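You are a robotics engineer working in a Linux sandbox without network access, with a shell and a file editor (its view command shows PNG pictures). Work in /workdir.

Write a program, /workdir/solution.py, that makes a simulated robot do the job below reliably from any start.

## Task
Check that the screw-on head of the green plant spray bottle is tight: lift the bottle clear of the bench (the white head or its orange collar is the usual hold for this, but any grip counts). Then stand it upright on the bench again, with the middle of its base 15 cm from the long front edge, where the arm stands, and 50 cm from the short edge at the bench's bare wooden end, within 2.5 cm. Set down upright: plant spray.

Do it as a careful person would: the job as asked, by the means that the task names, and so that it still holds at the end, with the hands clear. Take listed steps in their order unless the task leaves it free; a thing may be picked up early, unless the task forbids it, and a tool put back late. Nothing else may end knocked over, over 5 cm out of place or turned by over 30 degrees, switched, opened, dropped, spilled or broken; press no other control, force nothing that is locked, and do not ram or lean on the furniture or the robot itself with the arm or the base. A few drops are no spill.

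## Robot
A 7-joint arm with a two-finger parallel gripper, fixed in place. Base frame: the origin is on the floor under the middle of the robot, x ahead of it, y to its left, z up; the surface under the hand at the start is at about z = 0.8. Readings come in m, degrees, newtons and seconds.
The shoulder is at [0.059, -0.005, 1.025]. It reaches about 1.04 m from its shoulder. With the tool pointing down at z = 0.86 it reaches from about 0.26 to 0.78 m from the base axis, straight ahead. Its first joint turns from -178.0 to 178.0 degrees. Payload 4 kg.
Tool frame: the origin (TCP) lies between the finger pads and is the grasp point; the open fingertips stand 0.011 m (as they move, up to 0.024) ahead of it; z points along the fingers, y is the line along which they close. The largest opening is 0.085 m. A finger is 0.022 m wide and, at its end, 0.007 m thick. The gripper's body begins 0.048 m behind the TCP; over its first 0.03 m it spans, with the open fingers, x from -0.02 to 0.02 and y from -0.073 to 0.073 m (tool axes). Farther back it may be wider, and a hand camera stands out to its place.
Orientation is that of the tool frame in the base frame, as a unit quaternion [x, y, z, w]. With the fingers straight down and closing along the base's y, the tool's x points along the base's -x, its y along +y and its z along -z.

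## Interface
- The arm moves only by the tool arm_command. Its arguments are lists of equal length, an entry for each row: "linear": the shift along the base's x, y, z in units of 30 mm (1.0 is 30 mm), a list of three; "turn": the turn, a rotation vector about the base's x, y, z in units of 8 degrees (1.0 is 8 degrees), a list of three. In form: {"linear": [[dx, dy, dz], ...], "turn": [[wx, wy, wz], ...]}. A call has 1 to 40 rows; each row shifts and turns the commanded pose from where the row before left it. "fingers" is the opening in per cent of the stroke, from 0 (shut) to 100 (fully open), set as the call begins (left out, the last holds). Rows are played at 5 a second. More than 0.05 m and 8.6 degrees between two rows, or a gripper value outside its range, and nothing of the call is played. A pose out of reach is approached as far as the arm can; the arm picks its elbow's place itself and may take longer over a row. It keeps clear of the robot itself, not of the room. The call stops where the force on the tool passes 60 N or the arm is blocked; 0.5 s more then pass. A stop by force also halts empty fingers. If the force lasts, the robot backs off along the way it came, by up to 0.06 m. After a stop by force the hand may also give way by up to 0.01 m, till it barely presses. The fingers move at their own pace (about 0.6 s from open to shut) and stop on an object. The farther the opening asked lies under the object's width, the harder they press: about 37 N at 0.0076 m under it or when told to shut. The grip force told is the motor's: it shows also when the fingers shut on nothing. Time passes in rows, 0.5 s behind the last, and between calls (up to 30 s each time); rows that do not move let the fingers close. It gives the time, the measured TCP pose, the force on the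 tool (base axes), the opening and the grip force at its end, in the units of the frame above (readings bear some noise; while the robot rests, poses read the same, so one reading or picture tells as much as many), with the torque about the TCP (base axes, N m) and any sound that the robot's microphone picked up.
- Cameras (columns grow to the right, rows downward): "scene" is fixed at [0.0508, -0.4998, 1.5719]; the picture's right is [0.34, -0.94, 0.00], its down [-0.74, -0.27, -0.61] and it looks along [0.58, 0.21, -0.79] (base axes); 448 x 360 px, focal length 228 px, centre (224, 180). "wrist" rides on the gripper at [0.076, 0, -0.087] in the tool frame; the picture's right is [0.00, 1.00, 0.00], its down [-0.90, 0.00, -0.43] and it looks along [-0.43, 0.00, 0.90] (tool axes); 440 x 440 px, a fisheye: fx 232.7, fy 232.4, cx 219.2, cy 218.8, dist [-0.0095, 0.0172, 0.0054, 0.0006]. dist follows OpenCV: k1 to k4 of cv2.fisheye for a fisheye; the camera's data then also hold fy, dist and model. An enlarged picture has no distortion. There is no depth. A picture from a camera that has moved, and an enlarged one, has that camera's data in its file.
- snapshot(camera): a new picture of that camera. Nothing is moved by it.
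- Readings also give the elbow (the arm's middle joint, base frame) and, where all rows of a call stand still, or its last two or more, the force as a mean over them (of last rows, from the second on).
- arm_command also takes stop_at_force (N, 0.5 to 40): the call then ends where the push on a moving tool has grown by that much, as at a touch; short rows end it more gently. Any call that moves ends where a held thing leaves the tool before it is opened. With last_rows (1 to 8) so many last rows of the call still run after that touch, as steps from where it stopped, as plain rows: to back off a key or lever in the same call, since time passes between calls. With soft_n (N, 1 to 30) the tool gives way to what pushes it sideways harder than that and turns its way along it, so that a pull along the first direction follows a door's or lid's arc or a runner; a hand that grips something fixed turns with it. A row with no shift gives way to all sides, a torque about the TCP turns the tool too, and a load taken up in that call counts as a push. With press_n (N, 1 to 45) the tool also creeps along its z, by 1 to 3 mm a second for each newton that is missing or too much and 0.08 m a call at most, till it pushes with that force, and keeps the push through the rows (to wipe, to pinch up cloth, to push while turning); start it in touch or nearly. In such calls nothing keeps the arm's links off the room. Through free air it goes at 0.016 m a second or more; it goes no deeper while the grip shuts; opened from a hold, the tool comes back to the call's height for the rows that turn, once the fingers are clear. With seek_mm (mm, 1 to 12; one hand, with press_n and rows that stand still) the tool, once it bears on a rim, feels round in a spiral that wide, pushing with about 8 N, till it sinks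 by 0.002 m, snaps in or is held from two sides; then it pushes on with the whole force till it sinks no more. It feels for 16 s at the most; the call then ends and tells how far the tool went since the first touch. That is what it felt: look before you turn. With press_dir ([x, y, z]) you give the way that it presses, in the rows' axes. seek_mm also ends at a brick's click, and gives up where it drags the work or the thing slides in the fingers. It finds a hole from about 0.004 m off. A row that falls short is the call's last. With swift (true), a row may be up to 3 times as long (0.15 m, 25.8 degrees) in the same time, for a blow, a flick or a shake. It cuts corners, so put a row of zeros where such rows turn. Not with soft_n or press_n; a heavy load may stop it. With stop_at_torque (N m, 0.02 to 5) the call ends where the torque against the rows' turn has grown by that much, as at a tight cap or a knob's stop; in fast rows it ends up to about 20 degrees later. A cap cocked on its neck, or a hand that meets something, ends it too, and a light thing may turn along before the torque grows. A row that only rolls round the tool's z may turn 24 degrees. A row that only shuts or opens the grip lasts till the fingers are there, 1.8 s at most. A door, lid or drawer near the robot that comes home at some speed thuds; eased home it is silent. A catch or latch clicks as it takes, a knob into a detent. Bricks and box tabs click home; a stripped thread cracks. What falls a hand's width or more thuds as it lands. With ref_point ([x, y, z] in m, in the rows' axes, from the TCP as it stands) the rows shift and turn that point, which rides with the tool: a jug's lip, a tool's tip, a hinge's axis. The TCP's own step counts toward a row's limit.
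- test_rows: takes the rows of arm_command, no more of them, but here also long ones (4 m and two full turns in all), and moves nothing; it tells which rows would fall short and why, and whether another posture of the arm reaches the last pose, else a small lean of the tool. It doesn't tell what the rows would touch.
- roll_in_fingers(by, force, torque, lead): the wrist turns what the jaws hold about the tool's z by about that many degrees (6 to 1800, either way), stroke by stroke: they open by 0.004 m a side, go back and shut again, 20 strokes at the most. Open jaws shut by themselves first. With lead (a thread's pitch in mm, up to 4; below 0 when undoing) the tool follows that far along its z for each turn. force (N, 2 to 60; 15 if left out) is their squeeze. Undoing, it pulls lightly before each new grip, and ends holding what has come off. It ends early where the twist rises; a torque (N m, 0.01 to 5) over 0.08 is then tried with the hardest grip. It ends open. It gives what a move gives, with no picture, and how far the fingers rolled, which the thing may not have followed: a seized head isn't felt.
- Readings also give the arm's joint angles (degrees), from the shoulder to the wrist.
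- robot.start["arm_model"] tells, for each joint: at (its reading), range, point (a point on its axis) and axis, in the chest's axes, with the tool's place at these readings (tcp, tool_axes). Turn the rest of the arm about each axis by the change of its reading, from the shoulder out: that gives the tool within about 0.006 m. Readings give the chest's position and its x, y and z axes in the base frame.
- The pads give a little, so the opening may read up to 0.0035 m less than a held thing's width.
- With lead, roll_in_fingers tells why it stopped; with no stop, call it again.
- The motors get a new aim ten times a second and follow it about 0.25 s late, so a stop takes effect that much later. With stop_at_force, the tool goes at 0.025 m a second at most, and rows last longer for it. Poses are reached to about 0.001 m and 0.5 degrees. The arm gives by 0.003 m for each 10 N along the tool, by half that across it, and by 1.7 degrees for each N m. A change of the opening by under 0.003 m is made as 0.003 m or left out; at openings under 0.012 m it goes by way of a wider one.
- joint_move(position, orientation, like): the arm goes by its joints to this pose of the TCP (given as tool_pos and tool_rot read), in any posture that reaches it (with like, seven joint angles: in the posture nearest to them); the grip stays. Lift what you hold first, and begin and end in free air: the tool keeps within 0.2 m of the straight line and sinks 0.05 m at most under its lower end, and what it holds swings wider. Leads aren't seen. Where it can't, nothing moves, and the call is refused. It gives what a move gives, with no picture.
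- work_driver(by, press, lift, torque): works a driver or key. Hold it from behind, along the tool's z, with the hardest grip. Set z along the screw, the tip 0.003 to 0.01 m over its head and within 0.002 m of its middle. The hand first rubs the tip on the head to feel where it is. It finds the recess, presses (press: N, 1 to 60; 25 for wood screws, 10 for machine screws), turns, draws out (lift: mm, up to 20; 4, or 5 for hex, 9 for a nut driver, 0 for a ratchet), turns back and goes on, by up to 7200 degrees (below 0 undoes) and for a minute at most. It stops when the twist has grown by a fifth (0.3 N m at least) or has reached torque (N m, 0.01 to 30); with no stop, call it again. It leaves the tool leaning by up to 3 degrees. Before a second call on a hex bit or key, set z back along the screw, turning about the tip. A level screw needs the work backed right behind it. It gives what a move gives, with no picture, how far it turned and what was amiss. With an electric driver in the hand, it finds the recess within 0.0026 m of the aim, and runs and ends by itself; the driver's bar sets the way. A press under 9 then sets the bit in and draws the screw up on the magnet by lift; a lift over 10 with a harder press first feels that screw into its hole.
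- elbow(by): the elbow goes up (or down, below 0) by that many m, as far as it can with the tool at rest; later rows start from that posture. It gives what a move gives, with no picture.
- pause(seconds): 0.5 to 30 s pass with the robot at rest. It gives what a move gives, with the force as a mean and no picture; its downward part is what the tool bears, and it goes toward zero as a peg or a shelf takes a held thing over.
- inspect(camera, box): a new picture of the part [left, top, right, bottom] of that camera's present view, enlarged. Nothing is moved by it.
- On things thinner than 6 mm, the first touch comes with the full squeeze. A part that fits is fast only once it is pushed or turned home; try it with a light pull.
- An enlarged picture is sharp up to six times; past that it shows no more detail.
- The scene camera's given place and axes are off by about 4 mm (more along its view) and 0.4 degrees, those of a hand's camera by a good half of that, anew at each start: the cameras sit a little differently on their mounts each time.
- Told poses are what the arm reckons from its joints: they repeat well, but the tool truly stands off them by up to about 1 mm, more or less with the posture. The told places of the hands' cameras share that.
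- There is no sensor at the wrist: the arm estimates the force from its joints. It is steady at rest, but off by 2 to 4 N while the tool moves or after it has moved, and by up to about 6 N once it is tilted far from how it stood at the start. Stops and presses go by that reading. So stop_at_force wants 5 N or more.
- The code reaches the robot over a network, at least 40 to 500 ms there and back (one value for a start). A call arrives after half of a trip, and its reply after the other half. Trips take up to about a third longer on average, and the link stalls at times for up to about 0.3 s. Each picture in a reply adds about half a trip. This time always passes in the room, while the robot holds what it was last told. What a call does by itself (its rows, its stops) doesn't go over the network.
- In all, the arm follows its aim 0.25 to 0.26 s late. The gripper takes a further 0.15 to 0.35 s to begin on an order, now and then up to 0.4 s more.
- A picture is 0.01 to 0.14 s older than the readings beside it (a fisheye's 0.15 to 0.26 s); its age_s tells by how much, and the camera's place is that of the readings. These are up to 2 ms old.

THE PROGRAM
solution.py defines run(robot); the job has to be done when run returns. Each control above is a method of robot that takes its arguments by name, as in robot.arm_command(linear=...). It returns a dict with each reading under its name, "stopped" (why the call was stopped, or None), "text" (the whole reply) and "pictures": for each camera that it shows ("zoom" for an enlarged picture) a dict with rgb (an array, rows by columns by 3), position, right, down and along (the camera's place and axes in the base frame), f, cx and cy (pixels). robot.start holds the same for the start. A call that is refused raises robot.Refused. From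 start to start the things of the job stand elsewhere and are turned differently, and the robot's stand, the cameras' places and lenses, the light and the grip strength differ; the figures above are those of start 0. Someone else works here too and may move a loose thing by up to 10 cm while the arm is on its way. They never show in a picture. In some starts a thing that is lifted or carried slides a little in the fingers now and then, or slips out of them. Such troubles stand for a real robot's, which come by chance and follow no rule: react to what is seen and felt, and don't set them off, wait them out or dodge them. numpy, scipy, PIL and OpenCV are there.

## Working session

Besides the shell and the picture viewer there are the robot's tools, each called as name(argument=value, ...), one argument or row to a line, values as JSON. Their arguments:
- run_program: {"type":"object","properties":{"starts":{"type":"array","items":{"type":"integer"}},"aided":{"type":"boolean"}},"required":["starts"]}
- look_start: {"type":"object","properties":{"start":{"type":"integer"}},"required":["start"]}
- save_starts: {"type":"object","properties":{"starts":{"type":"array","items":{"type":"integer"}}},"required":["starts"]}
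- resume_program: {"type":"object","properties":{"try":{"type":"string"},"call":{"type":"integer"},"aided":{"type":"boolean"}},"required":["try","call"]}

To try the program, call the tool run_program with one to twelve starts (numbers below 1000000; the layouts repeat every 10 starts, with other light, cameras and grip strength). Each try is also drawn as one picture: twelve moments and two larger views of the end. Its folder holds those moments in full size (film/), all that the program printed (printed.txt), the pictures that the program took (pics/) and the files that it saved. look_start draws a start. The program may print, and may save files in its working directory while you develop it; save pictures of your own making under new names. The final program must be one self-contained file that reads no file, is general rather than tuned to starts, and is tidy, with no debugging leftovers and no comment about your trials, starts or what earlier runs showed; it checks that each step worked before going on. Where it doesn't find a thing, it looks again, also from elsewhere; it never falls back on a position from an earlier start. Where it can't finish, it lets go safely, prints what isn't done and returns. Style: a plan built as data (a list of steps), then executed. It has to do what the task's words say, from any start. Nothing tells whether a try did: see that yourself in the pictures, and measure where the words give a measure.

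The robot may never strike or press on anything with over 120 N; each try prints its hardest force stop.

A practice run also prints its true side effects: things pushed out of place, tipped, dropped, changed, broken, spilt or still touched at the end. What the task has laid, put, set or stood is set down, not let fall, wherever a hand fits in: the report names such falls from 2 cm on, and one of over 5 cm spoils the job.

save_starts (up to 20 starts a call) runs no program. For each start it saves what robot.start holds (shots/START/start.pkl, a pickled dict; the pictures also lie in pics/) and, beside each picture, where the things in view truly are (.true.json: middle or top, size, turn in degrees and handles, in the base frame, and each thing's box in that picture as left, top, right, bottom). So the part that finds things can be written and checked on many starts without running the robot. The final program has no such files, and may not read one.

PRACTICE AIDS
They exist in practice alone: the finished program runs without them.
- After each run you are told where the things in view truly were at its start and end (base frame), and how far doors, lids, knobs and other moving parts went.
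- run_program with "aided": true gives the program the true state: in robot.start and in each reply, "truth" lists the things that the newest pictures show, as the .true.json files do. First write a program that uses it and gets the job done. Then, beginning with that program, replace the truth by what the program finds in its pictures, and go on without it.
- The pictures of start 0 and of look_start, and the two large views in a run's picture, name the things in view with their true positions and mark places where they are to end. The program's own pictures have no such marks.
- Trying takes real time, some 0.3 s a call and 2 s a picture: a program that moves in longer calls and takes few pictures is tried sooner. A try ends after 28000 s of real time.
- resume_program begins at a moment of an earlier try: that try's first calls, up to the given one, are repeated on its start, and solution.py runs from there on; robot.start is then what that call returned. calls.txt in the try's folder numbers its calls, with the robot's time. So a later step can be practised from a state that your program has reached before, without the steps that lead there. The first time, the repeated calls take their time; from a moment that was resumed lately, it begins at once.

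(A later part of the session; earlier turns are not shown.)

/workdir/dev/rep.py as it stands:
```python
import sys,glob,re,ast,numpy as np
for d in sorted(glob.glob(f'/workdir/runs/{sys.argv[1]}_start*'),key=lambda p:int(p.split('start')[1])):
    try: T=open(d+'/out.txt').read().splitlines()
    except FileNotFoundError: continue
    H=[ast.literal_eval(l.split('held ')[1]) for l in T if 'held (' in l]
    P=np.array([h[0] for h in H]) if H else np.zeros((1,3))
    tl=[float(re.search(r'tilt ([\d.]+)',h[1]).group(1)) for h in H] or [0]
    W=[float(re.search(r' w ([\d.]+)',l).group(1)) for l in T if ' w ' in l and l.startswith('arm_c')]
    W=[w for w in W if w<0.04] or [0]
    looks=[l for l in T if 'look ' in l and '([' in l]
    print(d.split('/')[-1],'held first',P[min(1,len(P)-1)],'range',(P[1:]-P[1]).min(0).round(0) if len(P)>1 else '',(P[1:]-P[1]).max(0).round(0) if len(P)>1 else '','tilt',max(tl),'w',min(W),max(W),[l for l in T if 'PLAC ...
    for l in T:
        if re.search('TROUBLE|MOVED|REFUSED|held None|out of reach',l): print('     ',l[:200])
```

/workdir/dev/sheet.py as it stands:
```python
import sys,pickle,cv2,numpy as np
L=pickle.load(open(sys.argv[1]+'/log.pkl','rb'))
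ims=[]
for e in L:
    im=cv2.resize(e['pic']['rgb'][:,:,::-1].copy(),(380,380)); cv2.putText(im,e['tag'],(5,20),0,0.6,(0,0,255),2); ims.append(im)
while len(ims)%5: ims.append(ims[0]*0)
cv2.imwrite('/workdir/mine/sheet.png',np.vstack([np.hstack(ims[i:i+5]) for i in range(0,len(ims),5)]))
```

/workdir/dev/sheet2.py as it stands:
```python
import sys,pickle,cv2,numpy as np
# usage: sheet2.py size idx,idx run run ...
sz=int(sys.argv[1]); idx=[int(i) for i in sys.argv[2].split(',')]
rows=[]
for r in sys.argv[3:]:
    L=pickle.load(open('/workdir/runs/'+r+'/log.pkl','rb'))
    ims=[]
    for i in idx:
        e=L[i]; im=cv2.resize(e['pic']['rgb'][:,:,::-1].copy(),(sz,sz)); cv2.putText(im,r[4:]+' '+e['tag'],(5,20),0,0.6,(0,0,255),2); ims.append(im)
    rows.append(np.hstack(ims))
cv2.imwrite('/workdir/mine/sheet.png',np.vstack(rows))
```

run_program(
  starts=[24,25,26,27,28,29,30,31,32,33,34,35],
  aided=true,
)

```text
start 24: the program ran to its end; ended at 74 s after 38 calls; force stops 0; side effects: none; picture: runs/010_start24/film.png
truly, at the start (base frame, m): plant spray middle [0.632, -0.292, 0.912], turned -90.0 degrees; bench front top [0.595, -0.34, 0.8], turned -90.0 degrees; plant spray trigger middle [0.632, -0.261, 0.98], turned to -0.0 degrees (shut 0.0, open 20.0)
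truly, at the end (base frame, m): plant spray middle [0.615, 0.207, 0.912], turned -60.0 degrees; bench front top [0.595, -0.34, 0.8], turned -90.0 degrees; plant spray trigger middle [0.6, 0.234, 0.98], turned to -0.0 degrees (shut 0.0, open 20.0); flat-nose pliers middle [0.602, 0.352, 0.807], turned -90.0 degrees; pliers handle middle [0.635, 0.361, 0.806], turned to 14.0 degrees (shut 0.0, open 14.0); front clamp screw middle [0.758, 0.36, 0.823], turned to 0.0 degrees (shut 0.0, open 1440.0); front clamp jaw middle [0.81, 0.36, 0.821], slid to 0.0 (shut 0.0, open 0.012)
truly, parts that move: plant spray trigger turns from 0 (shut) to 20 (open) degrees: -0 at the start, -0 to -0 on the way, -0 at the end; pliers handle turns from 0 (shut) to 14 (open) degrees: 14 at the start, 14 to 14 on the way, 14 at the end; red mini drawer slides from 0 (shut) to 88 (open) mm: 0 at the start, 0 to 0 on the way, 0 at the end; blue mini drawer slides from 0 (shut) to 88 (open) mm: -0 at the start, -0 to -0 on the way, -0 at the end; green mini drawer slides from 0 (shut) to 88 (open) mm: -0 at the start, -0 to -0 on the way, -0 at the end; pink mini drawer slides from 0 (shut) to 88 (open) mm: -0 at the start, -0 to -0 on the way, -0 at the end; front clamp screw turns from 0 (shut) to 1440 (open) degrees: 0 at the start, 0 to 0 on the way, 0 at the end; front clamp jaw slides from 0 (shut) to 12 (open) mm: 0 at the start, 0 to 0 on the way, 0 at the end
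Done: the bottle was lifted and stands upright 4 mm from its measured place.

start 25: the program ran to its end; ended at 77 s after 36 calls; force stops 0; side effects: none; picture: runs/010_start25/film.png
truly, at the start (base frame, m): plant spray middle [0.694, -0.131, 0.912], turned -90.0 degrees; bench front top [0.645, -0.29, 0.8], turned -90.0 degrees
truly, at the end (base frame, m): plant spray middle [0.668, 0.259, 0.912], turned -90.0 degrees; bench front top [0.645, -0.29, 0.8], turned -90.0 degrees; plant spray trigger middle [0.668, 0.29, 0.98], turned to -0.0 degrees (shut 0.0, open 20.0); front clamp screw middle [0.808, 0.41, 0.823], turned to 0.0 degrees (shut 0.0, open 1440.0); front clamp jaw middle [0.86, 0.41, 0.821], slid to 0.0 (shut 0.0, open 0.012); flat-nose pliers middle [0.772, 0.51, 0.807], turned -90.0 degrees; pliers handle middle [0.805, 0.519, 0.806], turned to 14.0 degrees (shut 0.0, open 14.0); blue mini drawer middle [1.048, 0.156, 0.938], slid to -0.0 (shut 0.0, open 0.088); mini drawer tower middle [1.048, 0.162, 0.919], turned -90.0 degrees; red mini drawer middle [1.048, 0.156, 0.996], slid to 0.0 (shut 0.0, open 0.088)
truly, parts that move: plant spray trigger turns from 0 (shut) to 20 (open) degrees: -0 at the start, -0 to -0 on the way, -0 at the end; red mini drawer slides from 0 (shut) to 88 (open) mm: 0 at the start, 0 to 0 on the way, 0 at the end; blue mini drawer slides from 0 (shut) to 88 (open) mm: -0 at the start, -0 to -0 on the way, -0 at the end; green mini drawer slides from 0 (shut) to 88 (open) mm: -0 at the start, -0 to -0 on the way, -0 at the end; pink mini drawer slides from 0 (shut) to 88 (open) mm: -0 at the start, -0 to -0 on the way, -0 at the end; front clamp screw turns from 0 (shut) to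 1440 (open) degrees: 0 at the start, 0 to 0 on the way, 0 at the end; front clamp jaw slides from 0 (shut) to 12 (open) mm: 0 at the start, 0 to 0 on the way, 0 at the end; pliers handle turns from 0 (shut) to 14 (open) degrees: 14 at the start, 14 to 14 on the way, 14 at the end
Done: the bottle was lifted and stands upright 3 mm from its measured place.

start 26: the program ran to its end; ended at 79 s after 37 calls; force stops 0; side effects: none; picture: runs/010_start26/film.png
truly, at the start (base frame, m): plant spray middle [0.711, -0.083, 0.912], turned -90.0 degrees; bench front top [0.645, -0.29, 0.8], turned -90.0 degrees; plant spray trigger middle [0.711, -0.052, 0.98], turned to -0.0 degrees (shut 0.0, open 20.0)
truly, at the end (base frame, m): plant spray middle [0.67, 0.25, 0.912], turned -90.0 degrees; bench front top [0.645, -0.29, 0.8], turned -90.0 degrees; plant spray trigger middle [0.671, 0.28, 0.98], turned to -0.0 degrees (shut 0.0, open 20.0); flat-nose pliers middle [0.652, 0.401, 0.807], turned -90.0 degrees; pliers handle middle [0.685, 0.41, 0.806], turned to 14.0 degrees (shut 0.0, open 14.0); front clamp screw middle [0.808, 0.41, 0.823], turned to 0.0 degrees (shut 0.0, open 1440.0); front clamp jaw middle [0.86, 0.41, 0.821], slid to 0.0 (shut 0.0, open 0.012); blue mini drawer middle [1.048, 0.156, 0.938], slid to -0.0 (shut 0.0, open 0.088); mini drawer tower middle [1.048, 0.162, 0.919], turned -90.0 degrees; red mini drawer middle [1.048, 0.156, 0.996], slid to 0.0 (shut 0.0, open 0.088); green mini drawer middle [1.048, 0.156, 0.88], slid to -0.0 (shut 0.0, open 0.088)
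truly, parts that move: plant spray trigger turns from 0 (shut) to 20 (open) degrees: -0 at the start, -0 to -0 on the way, -0 at the end; blue mini drawer slides from 0 (shut) to 88 (open) mm: -0 at the start, -0 to -0 on the way, -0 at the end; red mini drawer slides from 0 (shut) to 88 (open) mm: 0 at the start, 0 to 0 on the way, 0 at the end; green mini drawer slides from 0 (shut) to 88 (open) mm: -0 at the start, -0 to -0 on the way, -0 at the end; pink mini drawer slides from 0 (shut) to 88 (open) mm: -0 at the start, -0 to -0 on the way, -0 at the end; pliers handle turns from 0 (shut) to 14 (open) degrees: 14 at the start, 14 to 14 on the way, 14 at the end; front clamp screw turns from 0 (shut) to 1440 (open) degrees: 0 at the start, 0 to 0 on the way, 0 at the end; front clamp jaw slides from 0 (shut) to 12 (open) mm: 0 at the start, 0 to 0 on the way, 0 at the end
Done: the bottle was lifted and stands upright 5 mm from its measured place.

start 27: the program ran to its end; ended at 208 s after 82 calls; force stops 0; side effects: spray tipped; spray was dropped, not set down; plant spray was let fall 27 cm into its place; picture: runs/010_start27/film.png
truly, at the start (base frame, m): plant spray middle [0.691, 0.079, 0.912], turned -90.0 degrees; bench front top [0.595, -0.24, 0.8], turned -90.0 degrees; plant spray trigger middle [0.691, 0.11, 0.98], turned to -0.0 degrees (shut 0.0, open 20.0)
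truly, at the end (base frame, m): plant spray middle [0.682, -0.008, 0.822], turned -180.0 degrees; bench front top [0.595, -0.24, 0.8], turned -90.0 degrees
truly, parts that move: plant spray trigger turns from 0 (shut) to 20 (open) degrees: -0 at the start, -0 to -0 on the way, -0 at the end; red mini drawer slides from 0 (shut) to 88 (open) mm: 0 at the start, 0 to 0 on the way, 0 at the end; blue mini drawer slides from 0 (shut) to 88 (open) mm: -0 at the start, -0 to -0 on the way, -0 at the end; green mini drawer slides from 0 (shut) to 88 (open) mm: -0 at the start, -0 to -0 on the way, -0 at the end; pink mini drawer slides from 0 (shut) to 88 (open) mm: -0 at the start, -0 to -0 on the way, -0 at the end; front clamp screw turns from 0 (shut) to 1440 (open) degrees: 0 at the start, 0 to 0 on the way, 0 at the end; front clamp jaw slides from 0 (shut) to 12 (open) mm: 0 at the start, 0 to 0 on the way, 0 at the end; pliers handle turns from 0 (shut) to 14 (open) degrees: 14 at the start, 14 to 14 on the way, 14 at the end
Could not check how it stands: the bottle is no longer in sight.
Could not find the bottle: the bottle was not seen standing on the bench.
Could not find the bottle: the bottle was not seen standing on the bench.
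Could not find the bottle: the bottle was not seen standing on the bench.
Could not find the bottle: the bottle was not seen standing on the bench.
Could not find the bottle: the bottle was not seen standing on the bench.
Could not find the bottle: the bottle was not seen standing on the bench.
Not done: find the bottle, come down in front of it, take it under the collar, lift it clear of the bench, carry it to its place, set it down, let go, check how it stands.

start 28: the program ran to its end; ended at 68 s after 36 calls; force stops 0; side effects: none; picture: runs/010_start28/film.png
truly, at the start (base frame, m): plant spray middle [0.638, -0.178, 0.912], turned -90.0 degrees; bench front top [0.595, -0.29, 0.8], turned -90.0 degrees; flat-nose pliers middle [0.675, 0.51, 0.807], turned -90.0 degrees; front clamp screw middle [0.758, 0.41, 0.823], turned to 0.0 degrees (shut 0.0, open 1440.0); pliers handle middle [0.708, 0.519, 0.806], turned to 14.0 degrees (shut 0.0, open 14.0); front clamp jaw middle [0.81, 0.41, 0.821], slid to 0.0 (shut 0.0, open 0.012)
truly, at the end (base frame, m): plant spray middle [0.623, 0.257, 0.912], turned -90.0 degrees; bench front top [0.595, -0.29, 0.8], turned -90.0 degrees; plant spray trigger middle [0.623, 0.288, 0.98], turned to -0.0 degrees (shut 0.0, open 20.0); front clamp jaw middle [0.81, 0.41, 0.821], slid to 0.0 (shut 0.0, open 0.012); flat-nose pliers middle [0.675, 0.51, 0.807], turned -90.0 degrees; pliers handle middle [0.708, 0.519, 0.806], turned to 14.0 degrees (shut 0.0, open 14.0); blue mini drawer middle [0.998, 0.156, 0.938], slid to -0.0 (shut 0.0, open 0.088); mini drawer tower middle [0.998, 0.162, 0.919], turned -90.0 degrees; red mini drawer middle [0.998, 0.156, 0.996], slid to 0.0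 (shut 0.0, open 0.088)
truly, parts that move: front clamp screw turns from 0 (shut) to 1440 (open) degrees: 0 at the start, 0 to 0 on the way, 0 at the end; pliers handle turns from 0 (shut) to 14 (open) degrees: 14 at the start, 14 to 14 on the way, 14 at the end; front clamp jaw slides from 0 (shut) to 12 (open) mm: 0 at the start, 0 to 0 on the way, 0 at the end; plant spray trigger turns from 0 (shut) to 20 (open) degrees: -0 at the start, -0 to -0 on the way, -0 at the end; red mini drawer slides from 0 (shut) to 88 (open) mm: 0 at the start, 0 to 0 on the way, 0 at the end; blue mini drawer slides from 0 (shut) to 88 (open) mm: -0 at the start, -0 to -0 on the way, -0 at the end; green mini drawer slides from 0 (shut) to 88 (open) mm: -0 at the start, -0 to -0 on the way, -0 at the end; pink mini drawer slides from 0 (shut) to 88 (open) mm: -0 at the start, -0 to -0 on the way, -0 at the end
Done: the bottle was lifted and stands upright 5 mm from its measured place.

start 29: the program ran to its end; ended at 76 s after 38 calls; force stops 0; side effects: none; picture: runs/010_start29/film.png
truly, at the start (base frame, m): plant spray middle [0.495, -0.324, 0.912], turned -90.0 degrees; bench front top [0.595, -0.29, 0.8], turned -90.0 degrees; plant spray trigger middle [0.495, -0.293, 0.98], turned to -0.0 degrees (shut 0.0, open 20.0)
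truly, at the end (base frame, m): plant spray middle [0.613, 0.253, 0.912], turned -38.0 degrees; bench front top [0.595, -0.29, 0.8], turned -90.0 degrees; plant spray trigger middle [0.588, 0.272, 0.98], turned to -0.0 degrees (shut 0.0, open 20.0); flat-nose pliers middle [0.602, 0.432, 0.807], turned -90.0 degrees; pliers handle middle [0.635, 0.441, 0.806], turned to 14.0 degrees (shut 0.0, open 14.0); front clamp screw middle [0.758, 0.41, 0.823], turned to 0.0 degrees (shut 0.0, open 1440.0); front clamp jaw middle [0.81, 0.41, 0.821], slid to 0.0 (shut 0.0, open 0.012); blue mini drawer middle [0.998, 0.156, 0.938], slid to -0.0 (shut 0.0, open 0.088); mini drawer tower middle [0.998, 0.162, 0.919], turned -90.0 degrees; red mini drawer middle [0.998, 0.156, 0.996], slid to 0.0 (shut 0.0, open 0.088); green mini drawer middle [0.998, 0.156, 0.88], slid to -0.0 (shut 0.0, open 0.088)
truly, parts that move: plant spray trigger turns from 0 (shut) to 20 (open) degrees: -0 at the start, -0 to -0 on the way, -0 at the end; pliers handle turns from 0 (shut) to 14 (open) degrees: 14 at the start, 14 to 14 on the way, 14 at the end; red mini drawer slides from 0 (shut) to 88 (open) mm: 0 at the start, 0 to 0 on the way, 0 at the end; blue mini drawer slides from 0 (shut) to 88 (open) mm: -0 at the start, -0 to -0 on the way, -0 at the end; green mini drawer slides from 0 (shut) to 88 (open) mm: -0 at the start, -0 to -0 on the way, -0 at the end; pink mini drawer slides from 0 (shut) to 88 (open) mm: -0 at the start, -0 to -0 on the way, -0 at the end; front clamp screw turns from 0 (shut) to 1440 (open) degrees: 0 at the start, 0 to 0 on the way, 0 at the end; front clamp jaw slides from 0 (shut) to 12 (open) mm: 0 at the start, 0 to 0 on the way, 0 at the end
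Done: the bottle was lifted and stands upright 1 mm from its measured place.

start 30: the program ran to its end; ended at 78 s after 40 calls; force stops 0; side effects: none; picture: runs/010_start30/film.png
truly, at the start (base frame, m): plant spray middle [0.586, -0.362, 0.912], turned -90.0 degrees; bench front top [0.545, -0.24, 0.8], turned -90.0 degrees; plant spray trigger middle [0.586, -0.331, 0.98], turned to -0.0 degrees (shut 0.0, open 20.0)
truly, at the end (base frame, m): plant spray middle [0.562, 0.306, 0.912], turned -40.0 degrees; bench front top [0.545, -0.24, 0.8], turned -90.0 degrees; plant spray trigger middle [0.538, 0.325, 0.98], turned to -0.0 degrees (shut 0.0, open 20.0); flat-nose pliers middle [0.552, 0.493, 0.807], turned -90.0 degrees; pliers handle middle [0.585, 0.502, 0.806], turned to 14.0 degrees (shut 0.0, open 14.0); front clamp screw middle [0.708, 0.46, 0.823], turned to 0.0 degrees (shut 0.0, open 1440.0); front clamp jaw middle [0.76, 0.46, 0.821], slid to 0.0 (shut 0.0, open 0.012); blue mini drawer middle [0.948, 0.206, 0.938], slid to -0.0 (shut 0.0, open 0.088); mini drawer tower middle [0.948, 0.212, 0.919], turned -90.0 degrees; red mini drawer middle [0.948, 0.206, 0.996], slid to 0.0 (shut 0.0, open 0.088); green mini drawer middle [0.948, 0.206, 0.88], slid to -0.0 (shut 0.0, open 0.088)
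truly, parts that move: plant spray trigger turns from 0 (shut) to 20 (open) degrees: -0 at the start, -0 to -0 on the way, -0 at the end; red mini drawer slides from 0 (shut) to 88 (open) mm: 0 at the start, 0 to 0 on the way, 0 at the end; blue mini drawer slides from 0 (shut) to 88 (open) mm: -0 at the start, -0 to -0 on the way, -0 at the end; green mini drawer slides from 0 (shut) to 88 (open) mm: -0 at the start, -0 to -0 on the way, -0 at the end; pink mini drawer slides from 0 (shut) to 88 (open) mm: -0 at the start, -0 to -0 on the way, -0 at the end; front clamp screw turns from 0 (shut) to 1440 (open) degrees: 0 at the start, 0 to 0 on the way, 0 at the end; pliers handle turns from 0 (shut) to 14 (open) degrees: 14 at the start, 14 to 14 on the way, 14 at the end; front clamp jaw slides from 0 (shut) to 12 (open) mm: 0 at the start, 0 to 0 on the way, 0 at the end
Done: the bottle was lifted and stands upright 2 mm from its measured place.

start 31: the program ran to its end; ended at 68 s after 38 calls; force stops 0; side effects: none; picture: runs/010_start31/film.png
truly, at the start (base frame, m): plant spray middle [0.549, -0.254, 0.912], turned -90.0 degrees; bench front top [0.595, -0.29, 0.8], turned -90.0 degrees; flat-nose pliers middle [0.602, 0.393, 0.807], turned -90.0 degrees
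truly, at the end (base frame, m): plant spray middle [0.614, 0.258, 0.912], turned -45.0 degrees; bench front top [0.595, -0.29, 0.8], turned -90.0 degrees; plant spray trigger middle [0.593, 0.279, 0.98], turned to -0.0 degrees (shut 0.0, open 20.0); flat-nose pliers middle [0.602, 0.393, 0.807], turned -90.0 degrees; pliers handle middle [0.635, 0.402, 0.806], turned to 14.0 degrees (shut 0.0, open 14.0); front clamp screw middle [0.758, 0.41, 0.823], turned to 0.0 degrees (shut 0.0, open 1440.0); front clamp jaw middle [0.81, 0.41, 0.821], slid to 0.0 (shut 0.0, open 0.012); blue mini drawer middle [0.998, 0.156, 0.938], slid to -0.0 (shut 0.0, open 0.088); mini drawer tower middle [0.998, 0.162, 0.919], turned -90.0 degrees; red mini drawer middle [0.998, 0.156, 0.996], slid to 0.0 (shut 0.0, open 0.088); green mini drawer middle [0.998, 0.156, 0.88], slid to -0.0 (shut 0.0, open 0.088)
truly, parts that move: pliers handle turns from 0 (shut) to 14 (open) degrees: 14 at the start, 14 to 14 on the way, 14 at the end; plant spray trigger turns from 0 (shut) to 20 (open) degrees: -0 at the start, -0 to -0 on the way, -0 at the end; red mini drawer slides from 0 (shut) to 88 (open) mm: 0 at the start, 0 to 0 on the way, 0 at the end; blue mini drawer slides from 0 (shut) to 88 (open) mm: -0 at the start, -0 to -0 on the way, -0 at the end; front clamp screw turns from 0 (shut) to 1440 (open) degrees: 0 at the start, 0 to 0 on the way, 0 at the end; front clamp jaw slides from 0 (shut) to 12 (open) mm: 0 at the start, 0 to 0 on the way, 0 at the end; green mini drawer slides from 0 (shut) to 88 (open) mm: -0 at the start, -0 to -0 on the way, -0 at the end; pink mini drawer slides from 0 (shut) to 88 (open) mm: -0 at the start, -0 to -0 on the way, -0 at the end
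Done: the bottle was lifted and stands upright 4 mm from its measured place.

start 32: the program ran to its end; ended at 83 s after 36 calls; force stops 0; side effects: none; picture: runs/010_start32/film.png
truly, at the start (base frame, m): plant spray middle [0.468, -0.087, 0.912], turned -90.0 degrees; bench front top [0.545, -0.29, 0.8], turned -90.0 degrees; plant spray trigger middle [0.468, -0.056, 0.98], turned to -0.0 degrees (shut 0.0, open 20.0)
truly, at the end (base frame, m): plant spray middle [0.568, 0.264, 0.912], turned -80.0 degrees; bench front top [0.545, -0.29, 0.8], turned -90.0 degrees; plant spray trigger middle [0.563, 0.294, 0.98], turned to -0.0 degrees (shut 0.0, open 20.0); flat-nose pliers middle [0.552, 0.441, 0.807], turned -90.0 degrees; pliers handle middle [0.585, 0.45, 0.806], turned to 14.0 degrees (shut 0.0, open 14.0); front clamp screw middle [0.708, 0.41, 0.823], turned to 0.0 degrees (shut 0.0, open 1440.0); front clamp jaw middle [0.76, 0.41, 0.821], slid to 0.0 (shut 0.0, open 0.012); blue mini drawer middle [0.948, 0.156, 0.938], slid to -0.0 (shut 0.0, open 0.088); mini drawer tower middle [0.948, 0.162, 0.919], turned -90.0 degrees; red mini drawer middle [0.948, 0.156, 0.996], slid to 0.0 (shut 0.0, open 0.088); green mini drawer middle [0.948, 0.156, 0.88], slid to -0.0 (shut 0.0, open 0.088)
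truly, parts that move: plant spray trigger turns from 0 (shut) to 20 (open) degrees: -0 at the start, -0 to -0 on the way, -0 at the end; front clamp screw turns from 0 (shut) to 1440 (open) degrees: 0 at the start, 0 to 0 on the way, 0 at the end; pliers handle turns from 0 (shut) to 14 (open) degrees: 14 at the start, 14 to 14 on the way, 14 at the end; red mini drawer slides from 0 (shut) to 88 (open) mm: 0 at the start, 0 to 0 on the way, 0 at the end; blue mini drawer slides from 0 (shut) to 88 (open) mm: -0 at the start, -0 to -0 on the way, -0 at the end; green mini drawer slides from 0 (shut) to 88 (open) mm: -0 at the start, -0 to -0 on the way, -0 at the end; pink mini drawer slides from 0 (shut) to 88 (open) mm: -0 at the start, -0 to -0 on the way, -0 at the end; front clamp jaw slides from 0 (shut) to 12 (open) mm: 0 at the start, 0 to 0 on the way, 0 at the end
Done: the bottle was lifted and stands upright 2 mm from its measured place.

start 33: the program ran to its end; ended at 77 s after 38 calls; force stops 0; side effects: none; picture: runs/010_start33/film.png
truly, at the start (base frame, m): plant spray middle [0.617, -0.225, 0.912], turned -90.0 degrees; bench front top [0.545, -0.29, 0.8], turned -90.0 degrees
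truly, at the end (base frame, m): plant spray middle [0.564, 0.253, 0.912], turned -39.0 degrees; plant spray trigger middle [0.54, 0.272, 0.98], turned to -0.0 degrees (shut 0.0, open 20.0); front clamp screw middle [0.708, 0.41, 0.823], turned to 0.0 degrees (shut 0.0, open 1440.0); front clamp jaw middle [0.76, 0.41, 0.821], slid to 0.0 (shut 0.0, open 0.012); flat-nose pliers middle [0.63, 0.51, 0.807], turned -90.0 degrees; pliers handle middle [0.663, 0.519, 0.806], turned to 14.0 degrees (shut 0.0, open 14.0); blue mini drawer middle [0.948, 0.156, 0.938], slid to -0.0 (shut 0.0, open 0.088); mini drawer tower middle [0.948, 0.162, 0.919], turned -90.0 degrees; red mini drawer middle [0.948, 0.156, 0.996], slid to 0.0 (shut 0.0, open 0.088); green mini drawer middle [0.948, 0.156, 0.88], slid to -0.0 (shut 0.0, open 0.088)
truly, parts that move: plant spray trigger turns from 0 (shut) to 20 (open) degrees: -0 at the start, -0 to -0 on the way, -0 at the end; red mini drawer slides from 0 (shut) to 88 (open) mm: 0 at the start, 0 to 0 on the way, 0 at the end; blue mini drawer slides from 0 (shut) to 88 (open) mm: -0 at the start, -0 to -0 on the way, -0 at the end; green mini drawer slides from 0 (shut) to 88 (open) mm: -0 at the start, -0 to -0 on the way, -0 at the end; pink mini drawer slides from 0 (shut) to 88 (open) mm: -0 at the start, -0 to -0 on the way, -0 at the end; front clamp screw turns from 0 (shut) to 1440 (open) degrees: 0 at the start, 0 to 0 on the way, 0 at the end; front clamp jaw slides from 0 (shut) to 12 (open) mm: 0 at the start, 0 to 0 on the way, 0 at the end; pliers handle turns from 0 (shut) to 14 (open) degrees: 14 at the start, 14 to 14 on the way, 14 at the end
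Done: the bottle was lifted and stands upright 3 mm from its measured place.

start 34: the program ran to its end; ended at 74 s after 37 calls; force stops 0; side effects: none; picture: runs/010_start34/film.png
truly, at the start (base frame, m): plant spray middle [0.632, -0.292, 0.912], turned -90.0 degrees; bench front top [0.595, -0.34, 0.8], turned -90.0 degrees
truly, at the end (base frame, m): plant spray middle [0.614, 0.204, 0.912], turned -56.0 degrees; bench front top [0.595, -0.34, 0.8], turned -90.0 degrees; plant spray trigger middle [0.597, 0.23, 0.98], turned to -0.0 degrees (shut 0.0, open 20.0); flat-nose pliers middle [0.602, 0.352, 0.807], turned -90.0 degrees; pliers handle middle [0.635, 0.361, 0.806], turned to 14.0 degrees (shut 0.0, open 14.0); front clamp jaw middle [0.81, 0.36, 0.821], slid to 0.0 (shut 0.0, open 0.012)
truly, parts that move: pliers handle turns from 0 (shut) to 14 (open) degrees: 14 at the start, 14 to 14 on the way, 14 at the end; plant spray trigger turns from 0 (shut) to 20 (open) degrees: -0 at the start, -0 to -0 on the way, -0 at the end; red mini drawer slides from 0 (shut) to 88 (open) mm: 0 at the start, 0 to 0 on the way, 0 at the end; blue mini drawer slides from 0 (shut) to 88 (open) mm: -0 at the start, -0 to -0 on the way, -0 at the end; green mini drawer slides from 0 (shut) to 88 (open) mm: -0 at the start, -0 to -0 on the way, -0 at the end; pink mini drawer slides from 0 (shut) to 88 (open) mm: -0 at the start, -0 to -0 on the way, -0 at the end; front clamp screw turns from 0 (shut) to 1440 (open) degrees: 0 at the start, 0 to 0 on the way, 0 at the end; front clamp jaw slides from 0 (shut) to 12 (open) mm: 0 at the start, 0 to 0 on the way, 0 at the end
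Done: the bottle was lifted and stands upright 1 mm from its measured place.

start 35: the program ran to its end; ended at 79 s after 36 calls; force stops 0; side effects: none; picture: runs/010_start35/film.png
truly, at the start (base frame, m): plant spray middle [0.694, -0.131, 0.912], turned -90.0 degrees; bench front top [0.645, -0.29, 0.8], turned -90.0 degrees; plant spray trigger middle [0.694, -0.1, 0.98], turned to -0.0 degrees (shut 0.0, open 20.0)
truly, at the end (base frame, m): plant spray middle [0.668, 0.253, 0.912], turned -90.0 degrees; plant spray trigger middle [0.668, 0.284, 0.98], turned to -0.0 degrees (shut 0.0, open 20.0); front clamp screw middle [0.808, 0.41, 0.823], turned to 0.0 degrees (shut 0.0, open 1440.0); front clamp jaw middle [0.86, 0.41, 0.821], slid to 0.0 (shut 0.0, open 0.012); flat-nose pliers middle [0.772, 0.51, 0.807], turned -90.0 degrees; pliers handle middle [0.805, 0.519, 0.806], turned to 14.0 degrees (shut 0.0, open 14.0); blue mini drawer middle [1.048, 0.156, 0.938], slid to -0.0 (shut 0.0, open 0.088); mini drawer tower middle [1.048, 0.162, 0.919], turned -90.0 degrees
truly, parts that move: plant spray trigger turns from 0 (shut) to 20 (open) degrees: -0 at the start, -0 to -0 on the way, -0 at the end; red mini drawer slides from 0 (shut) to 88 (open) mm: 0 at the start, 0 to 0 on the way, 0 at the end; blue mini drawer slides from 0 (shut) to 88 (open) mm: -0 at the start, -0 to -0 on the way, -0 at the end; green mini drawer slides from 0 (shut) to 88 (open) mm: -0 at the start, -0 to -0 on the way, -0 at the end; pink mini drawer slides from 0 (shut) to 88 (open) mm: -0 at the start, -0 to -0 on the way, -0 at the end; front clamp screw turns from 0 (shut) to 1440 (open) degrees: 0 at the start, 0 to 0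 on the way, 0 at the end; front clamp jaw slides from 0 (shut) to 12 (open) mm: 0 at the start, 0 to 0 on the way, 0 at the end; pliers handle turns from 0 (shut) to 14 (open) degrees: 14 at the start, 14 to 14 on the way, 14 at the end
Done: the bottle was lifted and stands upright 1 mm from its measured place.
```

```bash
cd /workdir && python3 dev/rep.py 010; sed -n 1,70p runs/010_start27/out.txt | cut -c1-200; python3 dev/sheet.py runs/010_start27
```

```text
010_start24 held first [-1.9 -1.  -0.1] range [-0.  0. -1.] [0. 1. 0.] tilt 1.2 w 0.0276 0.0276 [0.6177 0.202 
010_start25 held first [ 0.8  0.6 -1.2] range [-0. -0. -0.] [0. 0. 0.] tilt 1.6 w 0.0281 0.0281 [0.6696 0.2517
010_start26 held first [-5.7 -5.   5.7] range [ 0. -0. -2.] [2. 0. 0.] tilt 1.7 w 0.0276 0.028 [0.6633 0.25  
010_start27 held first [-4.3 -1.5  4.2] range [ 0. -0. -3.] [2. 0. 0.] tilt 2.0 w 0.0276 0.0276 [0.6183 0.2988
      TROUBLE the bottle is no longer in sight
      TROUBLE the bottle was not seen standing on the bench
      TROUBLE the bottle was not seen standing on the bench
      TROUBLE the bottle was not seen standing on the bench
      TROUBLE the bottle was not seen standing on the bench
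      TROUBLE the bottle was not seen standing on the bench
      TROUBLE the bottle was not seen standing on the bench
010_start28 held first [ 0.5 -1.1 -3. ] range [-1.  0.  0.] [0. 0. 1.] tilt 2.8 w 0.028 0.028 [0.6189 0.2494
010_start29 held first [-3.6 -2.6 -0.4] range [ 0.  0. -0.] [1. 1. 0.] tilt 0.6 w 0.0276 0.0276 [0.6175 0.2515
010_start30 held first [-2.3 -2.7  0.4] range [-0. -0. -0.] [0. 0. 0.] tilt 0.4 w 0.0275 0.0275 [0.5658 0.3016
010_start31 held first [-2.3 -2.2  1.1] range [-0. -0. -1.] [0. 0. 0.] tilt 0.4 w 0.028 0.028 [0.6175 0.2528
010_start32 held first [-0.   0.4 -0.6] range [-0. -0. -2.] [1. 0. 0.] tilt 1.5 w 0.0275 0.028 [0.57   0.2533
010_start33 held first [-1.6 -3.8 -0.2] range [-1. -0. -0.] [0. 1. 6.] tilt 0.9 w 0.0275 0.0275 [0.5634 0.2504
010_start34 held first [-3.8 -2.1  0.7] range [-0. -0. -0.] [0. 0. 0.] tilt 0.8 w 0.0281 0.0281 [0.6181 0.2014
010_start35 held first [-1.9 -1.   0.5] range [ 0. -0. -1.] [1. 0. 0.] tilt 1.4 w 0.0281 0.0281 [0.668  0.2491
== measure the place
arm_c 1.3 [0.4507, -0.0903, 1.1605] F [ 1.3 -0.9 -2.8] w 0.0853 q [12, 13, 35, 73, -7, 97, -159]  
joint 13.0 [0.5493, 0.2698, 1.2203] F [ 1.6 -0.5  1.6] w 0.0853 q [12, 21, -4, 57, -26, 85, 58]  
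   look 0 ([0.691, 0.079, 0.912], -90.0, 0, [0.8, 1.025]) -0.0
PLACE [0.6183 0.2988 0.8   ] [0.6183 0.2988 0.8   ]
== find the bottle
joint 21.4 [0.4495, 0.1503, 1.2501] F [-0.5  0.3 -2.6] w 0.0853 q [52, 10, 2, 73, 42, 99, -89]  
   look 1 ([0.691, 0.079, 0.912], -90.0, 0, [0.8, 1.025]) -0.0
== come down in front of it
joint 31.9 [0.6325, -0.0317, 1.16] F [1.8 0.3 1.5] w 0.0853 q [-35, 32, -2, 80, 111, -85, -68]  
   look 2 ([0.691, 0.079, 0.912], -90.0, 0, [0.8, 1.025]) -0.0
      seen neck [0.6882 0.0716 0.951 ] noz 90 tilt 0.0 ERR [-2.8  0.6  0.5] -0  0.0044
arm_c 34.0 [0.6283, -0.032, 1.0609] F [-0.2 -1.  -0.1] w 0.0853 q [-38, 43, -4, 91, 103, -85, -46]  
   look 3 ([0.691, 0.079, 0.912], -90.0, 0, [0.8, 1.025]) -0.0
      seen neck [0.688  0.0719 0.951 ] noz 90 tilt 0.0 ERR [-3.   0.9  0.5] -0  0.0003
arm_c 36.1 [0.6283, -0.0322, 0.9509] F [-1.  -1.4  2.9] w 0.0853 q [-40, 61, -7, 92, 99, -88, -28]  
   look 4 ([0.691, 0.079, 0.912], -90.0, 0, [0.8, 1.025]) -0.0
      seen neck [0.6897 0.0733 0.951 ] noz 90 tilt 0.0 ERR [-1.3  2.3  0.5] 0  0.0022
== take it under the collar
arm_c 38.4 [0.6282, -0.0321, 0.9509] F [-1.  -1.3  2.7] w 0.0603 q [-40, 61, -7, 92, 99, -88, -28]  
arm_c 40.3 [0.6621, 0.0263, 0.9506] F [ 0.3 -1.9  0.8] w 0.0601 q [-34, 62, -10, 92, 94, -82, -27]  
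   look 5 ([0.691, 0.079, 0.912], -90.0, 0, [0.8, 1.025]) -0.0
      seen neck [0.6891 0.0732 0.951 ] noz 90 tilt 0.0 ERR [-1.9  2.2  0.5] -0  0.0006
arm_c 43.3 [0.6881, 0.0727, 0.9513] F [ 0.8 -1.7 -1.3] w 0.0601 q [-30, 62, -12, 91, 90, -78, -27]  
   look 6 ([0.691, 0.079, 0.912], -90.0, 0, [0.8, 1.025]) -0.0
      held ([-3.3, 0.9, 2.5], 'neck [0.6901 0.0744 0.948 ] noz 91 tilt 0.1 ERR [-0.9  3.4 -2.5] 1')
arm_c 45.6 [0.6887, 0.0724, 0.9517] F [ 1.6 -1.7  0.1] w 0.0276 q [-30, 62, -12, 91, 89, -78, -27]  
   look 7 ([0.69, 0.08, 0.913], -90.0, 1, [0.8, 1.026]) -0.0
      held ([-4.3, -1.5, 4.2], 'neck [0.6895 0.0768 0.9474] noz 91 tilt 1.7 ERR [-0.5  4.8 -4.1] 1')
== lift it clear of the bench
arm_c 48.5 [0.6886, 0.0728, 1.0211] F [-0.6 -0.7 -4.5] w 0.0276 q [-30, 54, -13, 92, 90, -78, -34]  
   look 8 ([0.69, 0.081, 0.982], -90.0, 1, [0.869, 1.095]) -0.0
      held ([-3.7, -1.4, 3.1], 'neck [0.6889 0.0762 1.0174] noz 91 tilt 1.7 ERR [-1.1  3.2 -3.1] 1')
== carry it to its place
arm_c 50.6 [0.6891, 0.0727, 0.9814] F [ 0.8 -0.5 -3.9] w 0.0276 q [-30, 58, -12, 92, 90, -78, -30]  
   look 9 ([0.69, 0.08, 0.942], -90.0, 1, [0.829, 1.055]) -0.0
      held ([-3.7, -1.1, 2.6], 'neck [0.6894 0.0755 0.9777] noz 91 tilt 1.9 ERR [-0.6  3.5 -2.8] 1')
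arm_c 53.5 [0.6532, 0.186, 0.9808] F [ 2.  -1.2 -4.8] w 0.0276 q [-22, 55, -17, 106, 77, -72, -16]  
   look 10 ([0.654, 0.194, 0.942], -90.0, 1, [0.829, 1.055]) -0.0
      held ([-3.4, -1.6, 2.7], 'neck [0.6532 0.1892 0.9774] noz 91 tilt 1.9 ERR [-0.8  3.2 -3.1] 1')
arm_c 56.4 [0.6179, 0.2988, 0.9806] F [ 1.8 -0.4 -4.6] w 0.0276 q [-11, 55, -22, 114, 61, -68, -2]  
   look 11 ([0.619, 0.307, 0.941], -90.0, 1, [0.828, 1.054]) -0.0
      held ([-2.8, -1.4, 1.9], 'neck [0.6177 0.3012 0.9778] noz 91 tilt 2.0 ERR [-1.3  2.2 -1.7] 1')
== set it down
arm_c 57.6 [0.6192, 0.2963, 0.9806] F [ 0.3 -0.1 -5.2] w 0.0276 q [-12, 55, -22, 114, 61, -68, -2]  
   look 12 ([0.62, 0.304, 0.941], -90.0, 1, [0.828, 1.054]) -0.0
      held ([-2.1, -1.7, 1.2], 'neck [0.6183 0.2981 0.9785] noz 91 tilt 1.9 ERR [-1.7  2.1 -1. ] 1')
arm_c 59.7 [0.619, 0.2965, 0.9634] F [ 0.8 -0.8 -4.7] w 0.0276 q [-11, 57, -21, 114, 61, -69, -1]  
arm_c 62.5 [0.619, 0.2963, 0.952] F [ 2.2 -0.5 -0.8] w 0.0276 q [-11, 59, -21, 113, 61, -70, 0] stopped in row 11: the force on the tool changed by as much as was asked; the commanded po 
== let go
arm_c 64.5 [0.6191, 0.2963, 0.9516] F [ 1.8 -0.9 -0.2] w 0.0601 q [-11, 59, -21, 113, 61, -70, 0]  
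arm_c 67.6 [0.5581, 0.1923, 0.9517] F [ 0.8  0.7 -0.2] w 0.0611 q [-24, 57, -16, 123, 75, -77, 2]  
== check how it stands
   look 13 ([0.545, 0.219, 0.907], -38.0, 36, [0.793, 1.021]) -0.0
TROUBLE the bottle is no longer in sight
== find the bottle
arm_c 70.5 [0.5584, 0.1926, 1.1591] F [ 0.3  0.  -5.6] w 0.0601 q [-28, 25, -21, 120, 78, -71, -33]  
joint 80.2 [0.4499, 0.1498, 1.2501] F [ 1.3  0.7 -1.7] w 0.0601 q [49, 10, -1, 73, 43, 99, -89]  {'heard': 'thud'}
   look 14 ([0.682, -0.008, 0.822], -180.0, 95, [0.786, 0.859]) 
joint 90.3 [0.4702, -0.2501, 1.2497] F [ 0.8  1.5 -0.5] w 0.0601 q [-57, 27, -2, 48, -43, 111, 92]  
   look 15 ([0.682, -0.008, 0.822], -180.0, 95, [0.786, 0.859]) 
joint 93.2 [0.42, -0.3504, 1.2403] F [ 1.3 -0.3  0.6] w 0.0601 q [-59, 6, 4, 76, -31, 74, 55]  
   look 16 ([0.682, -0.008, 0.822], -180.0, 95, [0.786, 0.859]) 
joint 96.1 [0.5498, -0.0998, 1.2501] F [ 0.8 -0.3 -0.4] w 0.0601 q [-20, 3, -2, 76, -10, 68, 18]  
   look 17 ([0.682, -0.008, 0.822], -180.0, 95, [0.786, 0.859]) 
TROUBLE the bottle was not seen standing on the bench
== find the bottle
joint 102.5 [0.45, 0.1497, 1.2504] F [-0.5  0.5  0.4] w 0.0601 q [47, 10, -4, 72, 43, 100, -90]  
   look 18 ([0.682, -0.008, 0.822], -180.0, 95, [0.786, 0.859]) 
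joint 112.5 [0.4703, -0.25, 1.2501] F [ 1.4  1.  -1.1] w 0.0601 q [-57, 27, -3, 48, -42, 111, 91]  
```

View /workdir/runs/010_start27/film.png

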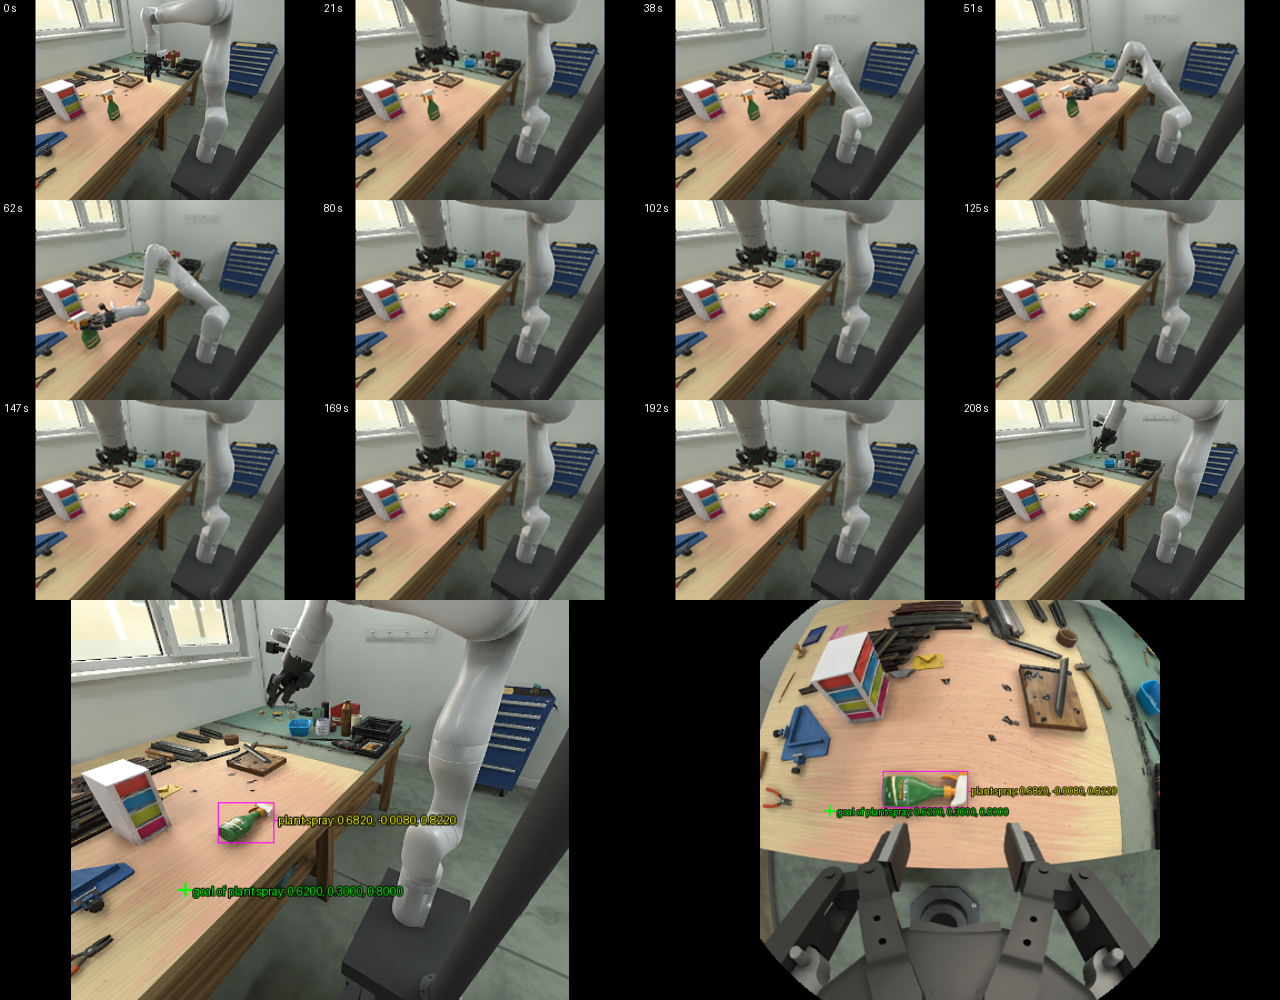

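```bash
cd /workdir && python3 dev/sheet2.py 600 6,12,13 010_start27; ls runs/010_start27/film; cat runs/010_start27/calls.txt | head -40
```

```text
00_0s.png
01_21s.png
02_38s.png
03_51s.png
04_62s.png
05_80s.png
06_102s.png
07_125s.png
08_147s.png
09_169s.png
10_192s.png
11_208s.png
1 1.3 s arm_command
2 13.0 s joint_move
3 13.1 s snapshot
4 21.4 s joint_move
5 21.4 s snapshot
6 31.9 s joint_move
7 31.9 s snapshot
8 34.0 s arm_command
9 34.0 s snapshot
10 36.1 s arm_command
11 36.1 s snapshot
12 38.4 s arm_command
13 40.3 s arm_command
14 40.4 s snapshot
15 43.3 s arm_command
16 43.3 s snapshot
17 45.6 s arm_command
18 45.6 s snapshot
19 48.5 s arm_command
20 48.5 s snapshot
21 50.6 s arm_command
22 50.6 s snapshot
23 53.5 s arm_command
24 53.5 s snapshot
25 56.4 s arm_command
26 56.4 s snapshot
27 57.6 s arm_command
28 57.7 s snapshot
29 59.7 s arm_command
30 62.5 s arm_command
31 64.5 s arm_command
32 67.6 s arm_command
33 67.7 s snapshot
34 70.5 s arm_command
35 80.2 s joint_move
36 80.2 s snapshot
37 90.3 s joint_move
38 90.3 s snapshot
39 93.2 s joint_move
40 93.2 s snapshot
```

View /workdir/mine/sheet.png

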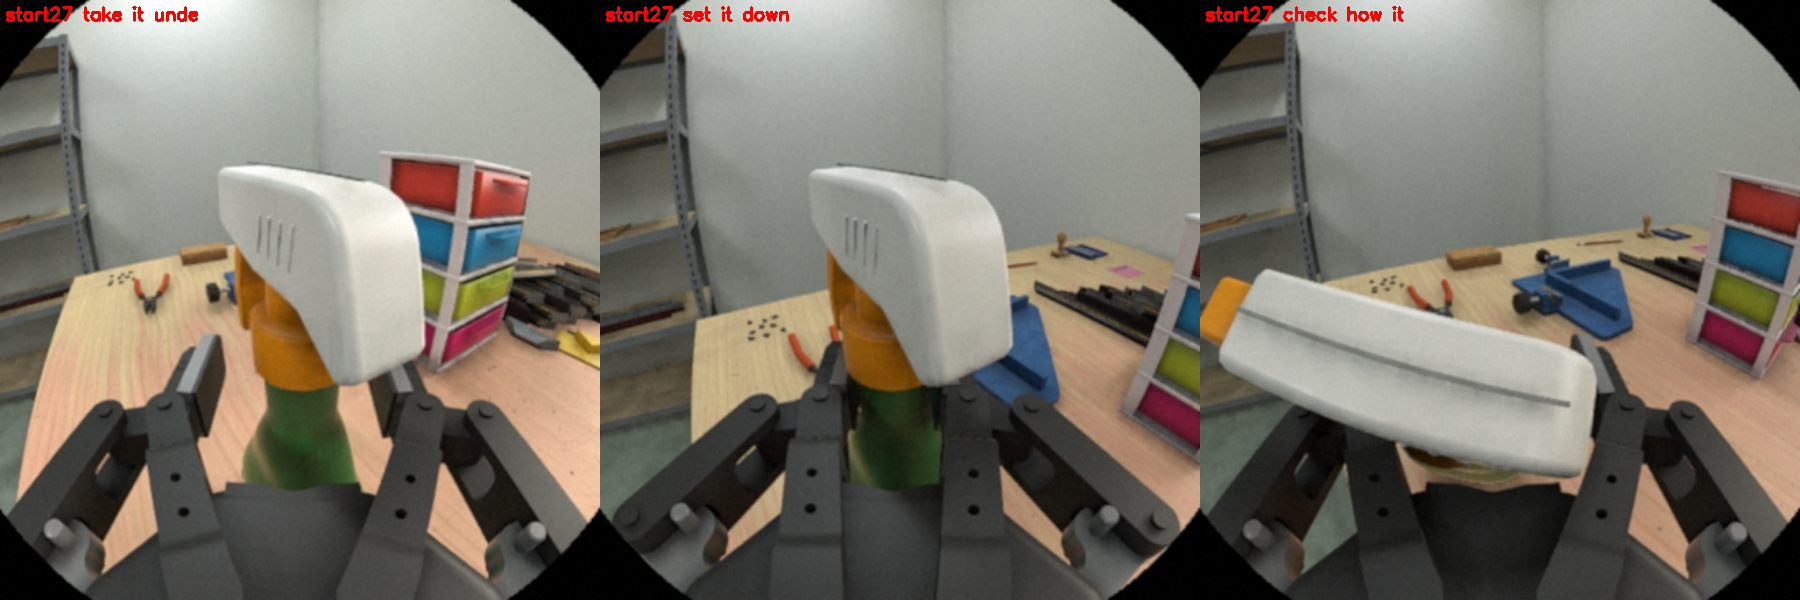

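```bash
cd /workdir && cat > dev/replay.py <<'E'
import numpy as np, cv2
def run(robot):
    ims=[]
    def look(tag):
        r=robot.snapshot(camera='wrist'); t={x['name']:x for x in r['truth']}; b=t.get('plant spray')
        print(tag, b and (b['centre'],b['yaw'],b['tilt'],b['foot_top_z']))
        im=r['pictures']['wrist']['rgb'][:,:,::-1].copy(); cv2.putText(im,tag,(5,20),0,0.6,(0,0,255),2); ims.append(im)
    look('down')
    z=[[0,0,0]]*5
    r=robot.arm_command(linear=z,turn=z,fingers=100*0.06/0.085); print(r['tool_pos'],r['width']); look('open')
    u=np.array([np.cos(np.radians(60)),np.sin(np.radians(60)),0])
    for i in range(6):
        r=robot.arm_command(linear=[list(-u*0.004/0.03)]*2,turn=[[0,0,0]]*2); print(r['tool_pos'],r['width'],r['wrist_force']); look(f'back{i}')
    cv2.imwrite('sheet.png',np.vstack([np.hstack(ims[:4]),np.hstack(ims[4:])]))
E
cp dev/replay.py solution.py
```

```text
(no output)
```

resume_program(
  try="010_start27",
  call=30,
  aided=true,
)

```text
start 27: the program ran to its end; ended at 71 s after 15 calls; force stops 0; side effects: none; picture: runs/011_start27/film.png
truly, at the start (base frame, m): plant spray middle [0.691, 0.079, 0.912], turned -90.0 degrees; bench front top [0.595, -0.24, 0.8], turned -90.0 degrees; plant spray trigger middle [0.691, 0.11, 0.98], turned to -0.0 degrees (shut 0.0, open 20.0)
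truly, at the end (base frame, m): plant spray middle [0.607, 0.303, 0.912], turned -86.0 degrees; plant spray trigger middle [0.605, 0.334, 0.98], turned to -0.0 degrees (shut 0.0, open 20.0); front clamp screw middle [0.758, 0.46, 0.823], turned to 0.0 degrees (shut 0.0, open 1440.0); front clamp jaw middle [0.81, 0.46, 0.821], slid to 0.0 (shut 0.0, open 0.012); flat-nose pliers middle [0.643, 0.56, 0.807], turned -90.0 degrees; pliers handle middle [0.676, 0.569, 0.806], turned to 14.0 degrees (shut 0.0, open 14.0); corner clamp middle [0.911, 0.469, 0.817], turned -90.0 degrees; mini drawer tower middle [0.998, 0.212, 0.919], turned -90.0 degrees; blue mini drawer middle [0.998, 0.206, 0.938], slid to -0.0 (shut 0.0, open 0.088); red mini drawer middle [0.998, 0.206, 0.996], slid to 0.0 (shut 0.0, open 0.088); green mini drawer middle [0.998, 0.206, 0.88], slid to -0.0 (shut 0.0, open 0.088); pink mini drawer middle [0.998, 0.206, 0.822], slid to -0.0 (shut 0.0, open 0.088)
truly, parts that move: plant spray trigger turns from 0 (shut) to 20 (open) degrees: -0 at the start, -0 to -0 on the way, -0 at the end; red mini drawer slides from 0 (shut) to 88 (open) mm: 0 at the start, 0 to 0 on the way, 0 at the end; blue mini drawer slides from 0 (shut) to 88 (open) mm: -0 at the start, -0 to -0 on the way, -0 at the end; green mini drawer slides from 0 (shut) to 88 (open) mm: -0 at the start, -0 to -0 on the way, -0 at the end; pink mini drawer slides from 0 (shut) to 88 (open) mm: -0 at the start, -0 to -0 on the way, -0 at the end; front clamp screw turns from 0 (shut) to 1440 (open) degrees: 0 at the start, 0 to 0 on the way, 0 at the end; front clamp jaw slides from 0 (shut) to 12 (open) mm: 0 at the start, 0 to 0 on the way, 0 at the end; pliers handle turns from 0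 (shut) to 14 (open) degrees: 14 at the start, 14 to 14 on the way, 14 at the end
down ([0.62, 0.304, 0.913], -90.0, 1, [0.8, 1.026])
[0.6191, 0.2962, 0.9516] 0.0601
open ([0.608, 0.306, 0.914], -93.0, 6, [0.798, 1.029])
[0.615, 0.2888, 0.9517] 0.0601 [3.0, 1.5, -3.3]
back0 ([0.605, 0.302, 0.914], -91.0, 6, [0.799, 1.03])
[0.6102, 0.2826, 0.952] 0.0601 [2.1, 1.5, -0.7]
back1 ([0.599, 0.299, 0.914], -87.0, 5, [0.799, 1.03])
[0.6062, 0.2754, 0.952] 0.0601 [2.6, -0.7, 1.6]
back2 ([0.612, 0.303, 0.913], -86.0, 2, [0.8, 1.026])
[0.6021, 0.2681, 0.9521] 0.0601 [1.8, 0.1, -0.2]
back3 ([0.607, 0.303, 0.913], -86.0, 1, [0.8, 1.025])
[0.5988, 0.2613, 0.9522] 0.0601 [1.3, 0.3, 0.5]
back4 ([0.607, 0.303, 0.912], -86.0, 0, [0.8, 1.025])
[0.5942, 0.2546, 0.9522] 0.0601 [1.5, 1.6, 0.4]
back5 ([0.607, 0.303, 0.912], -86.0, 0, [0.8, 1.025])
```

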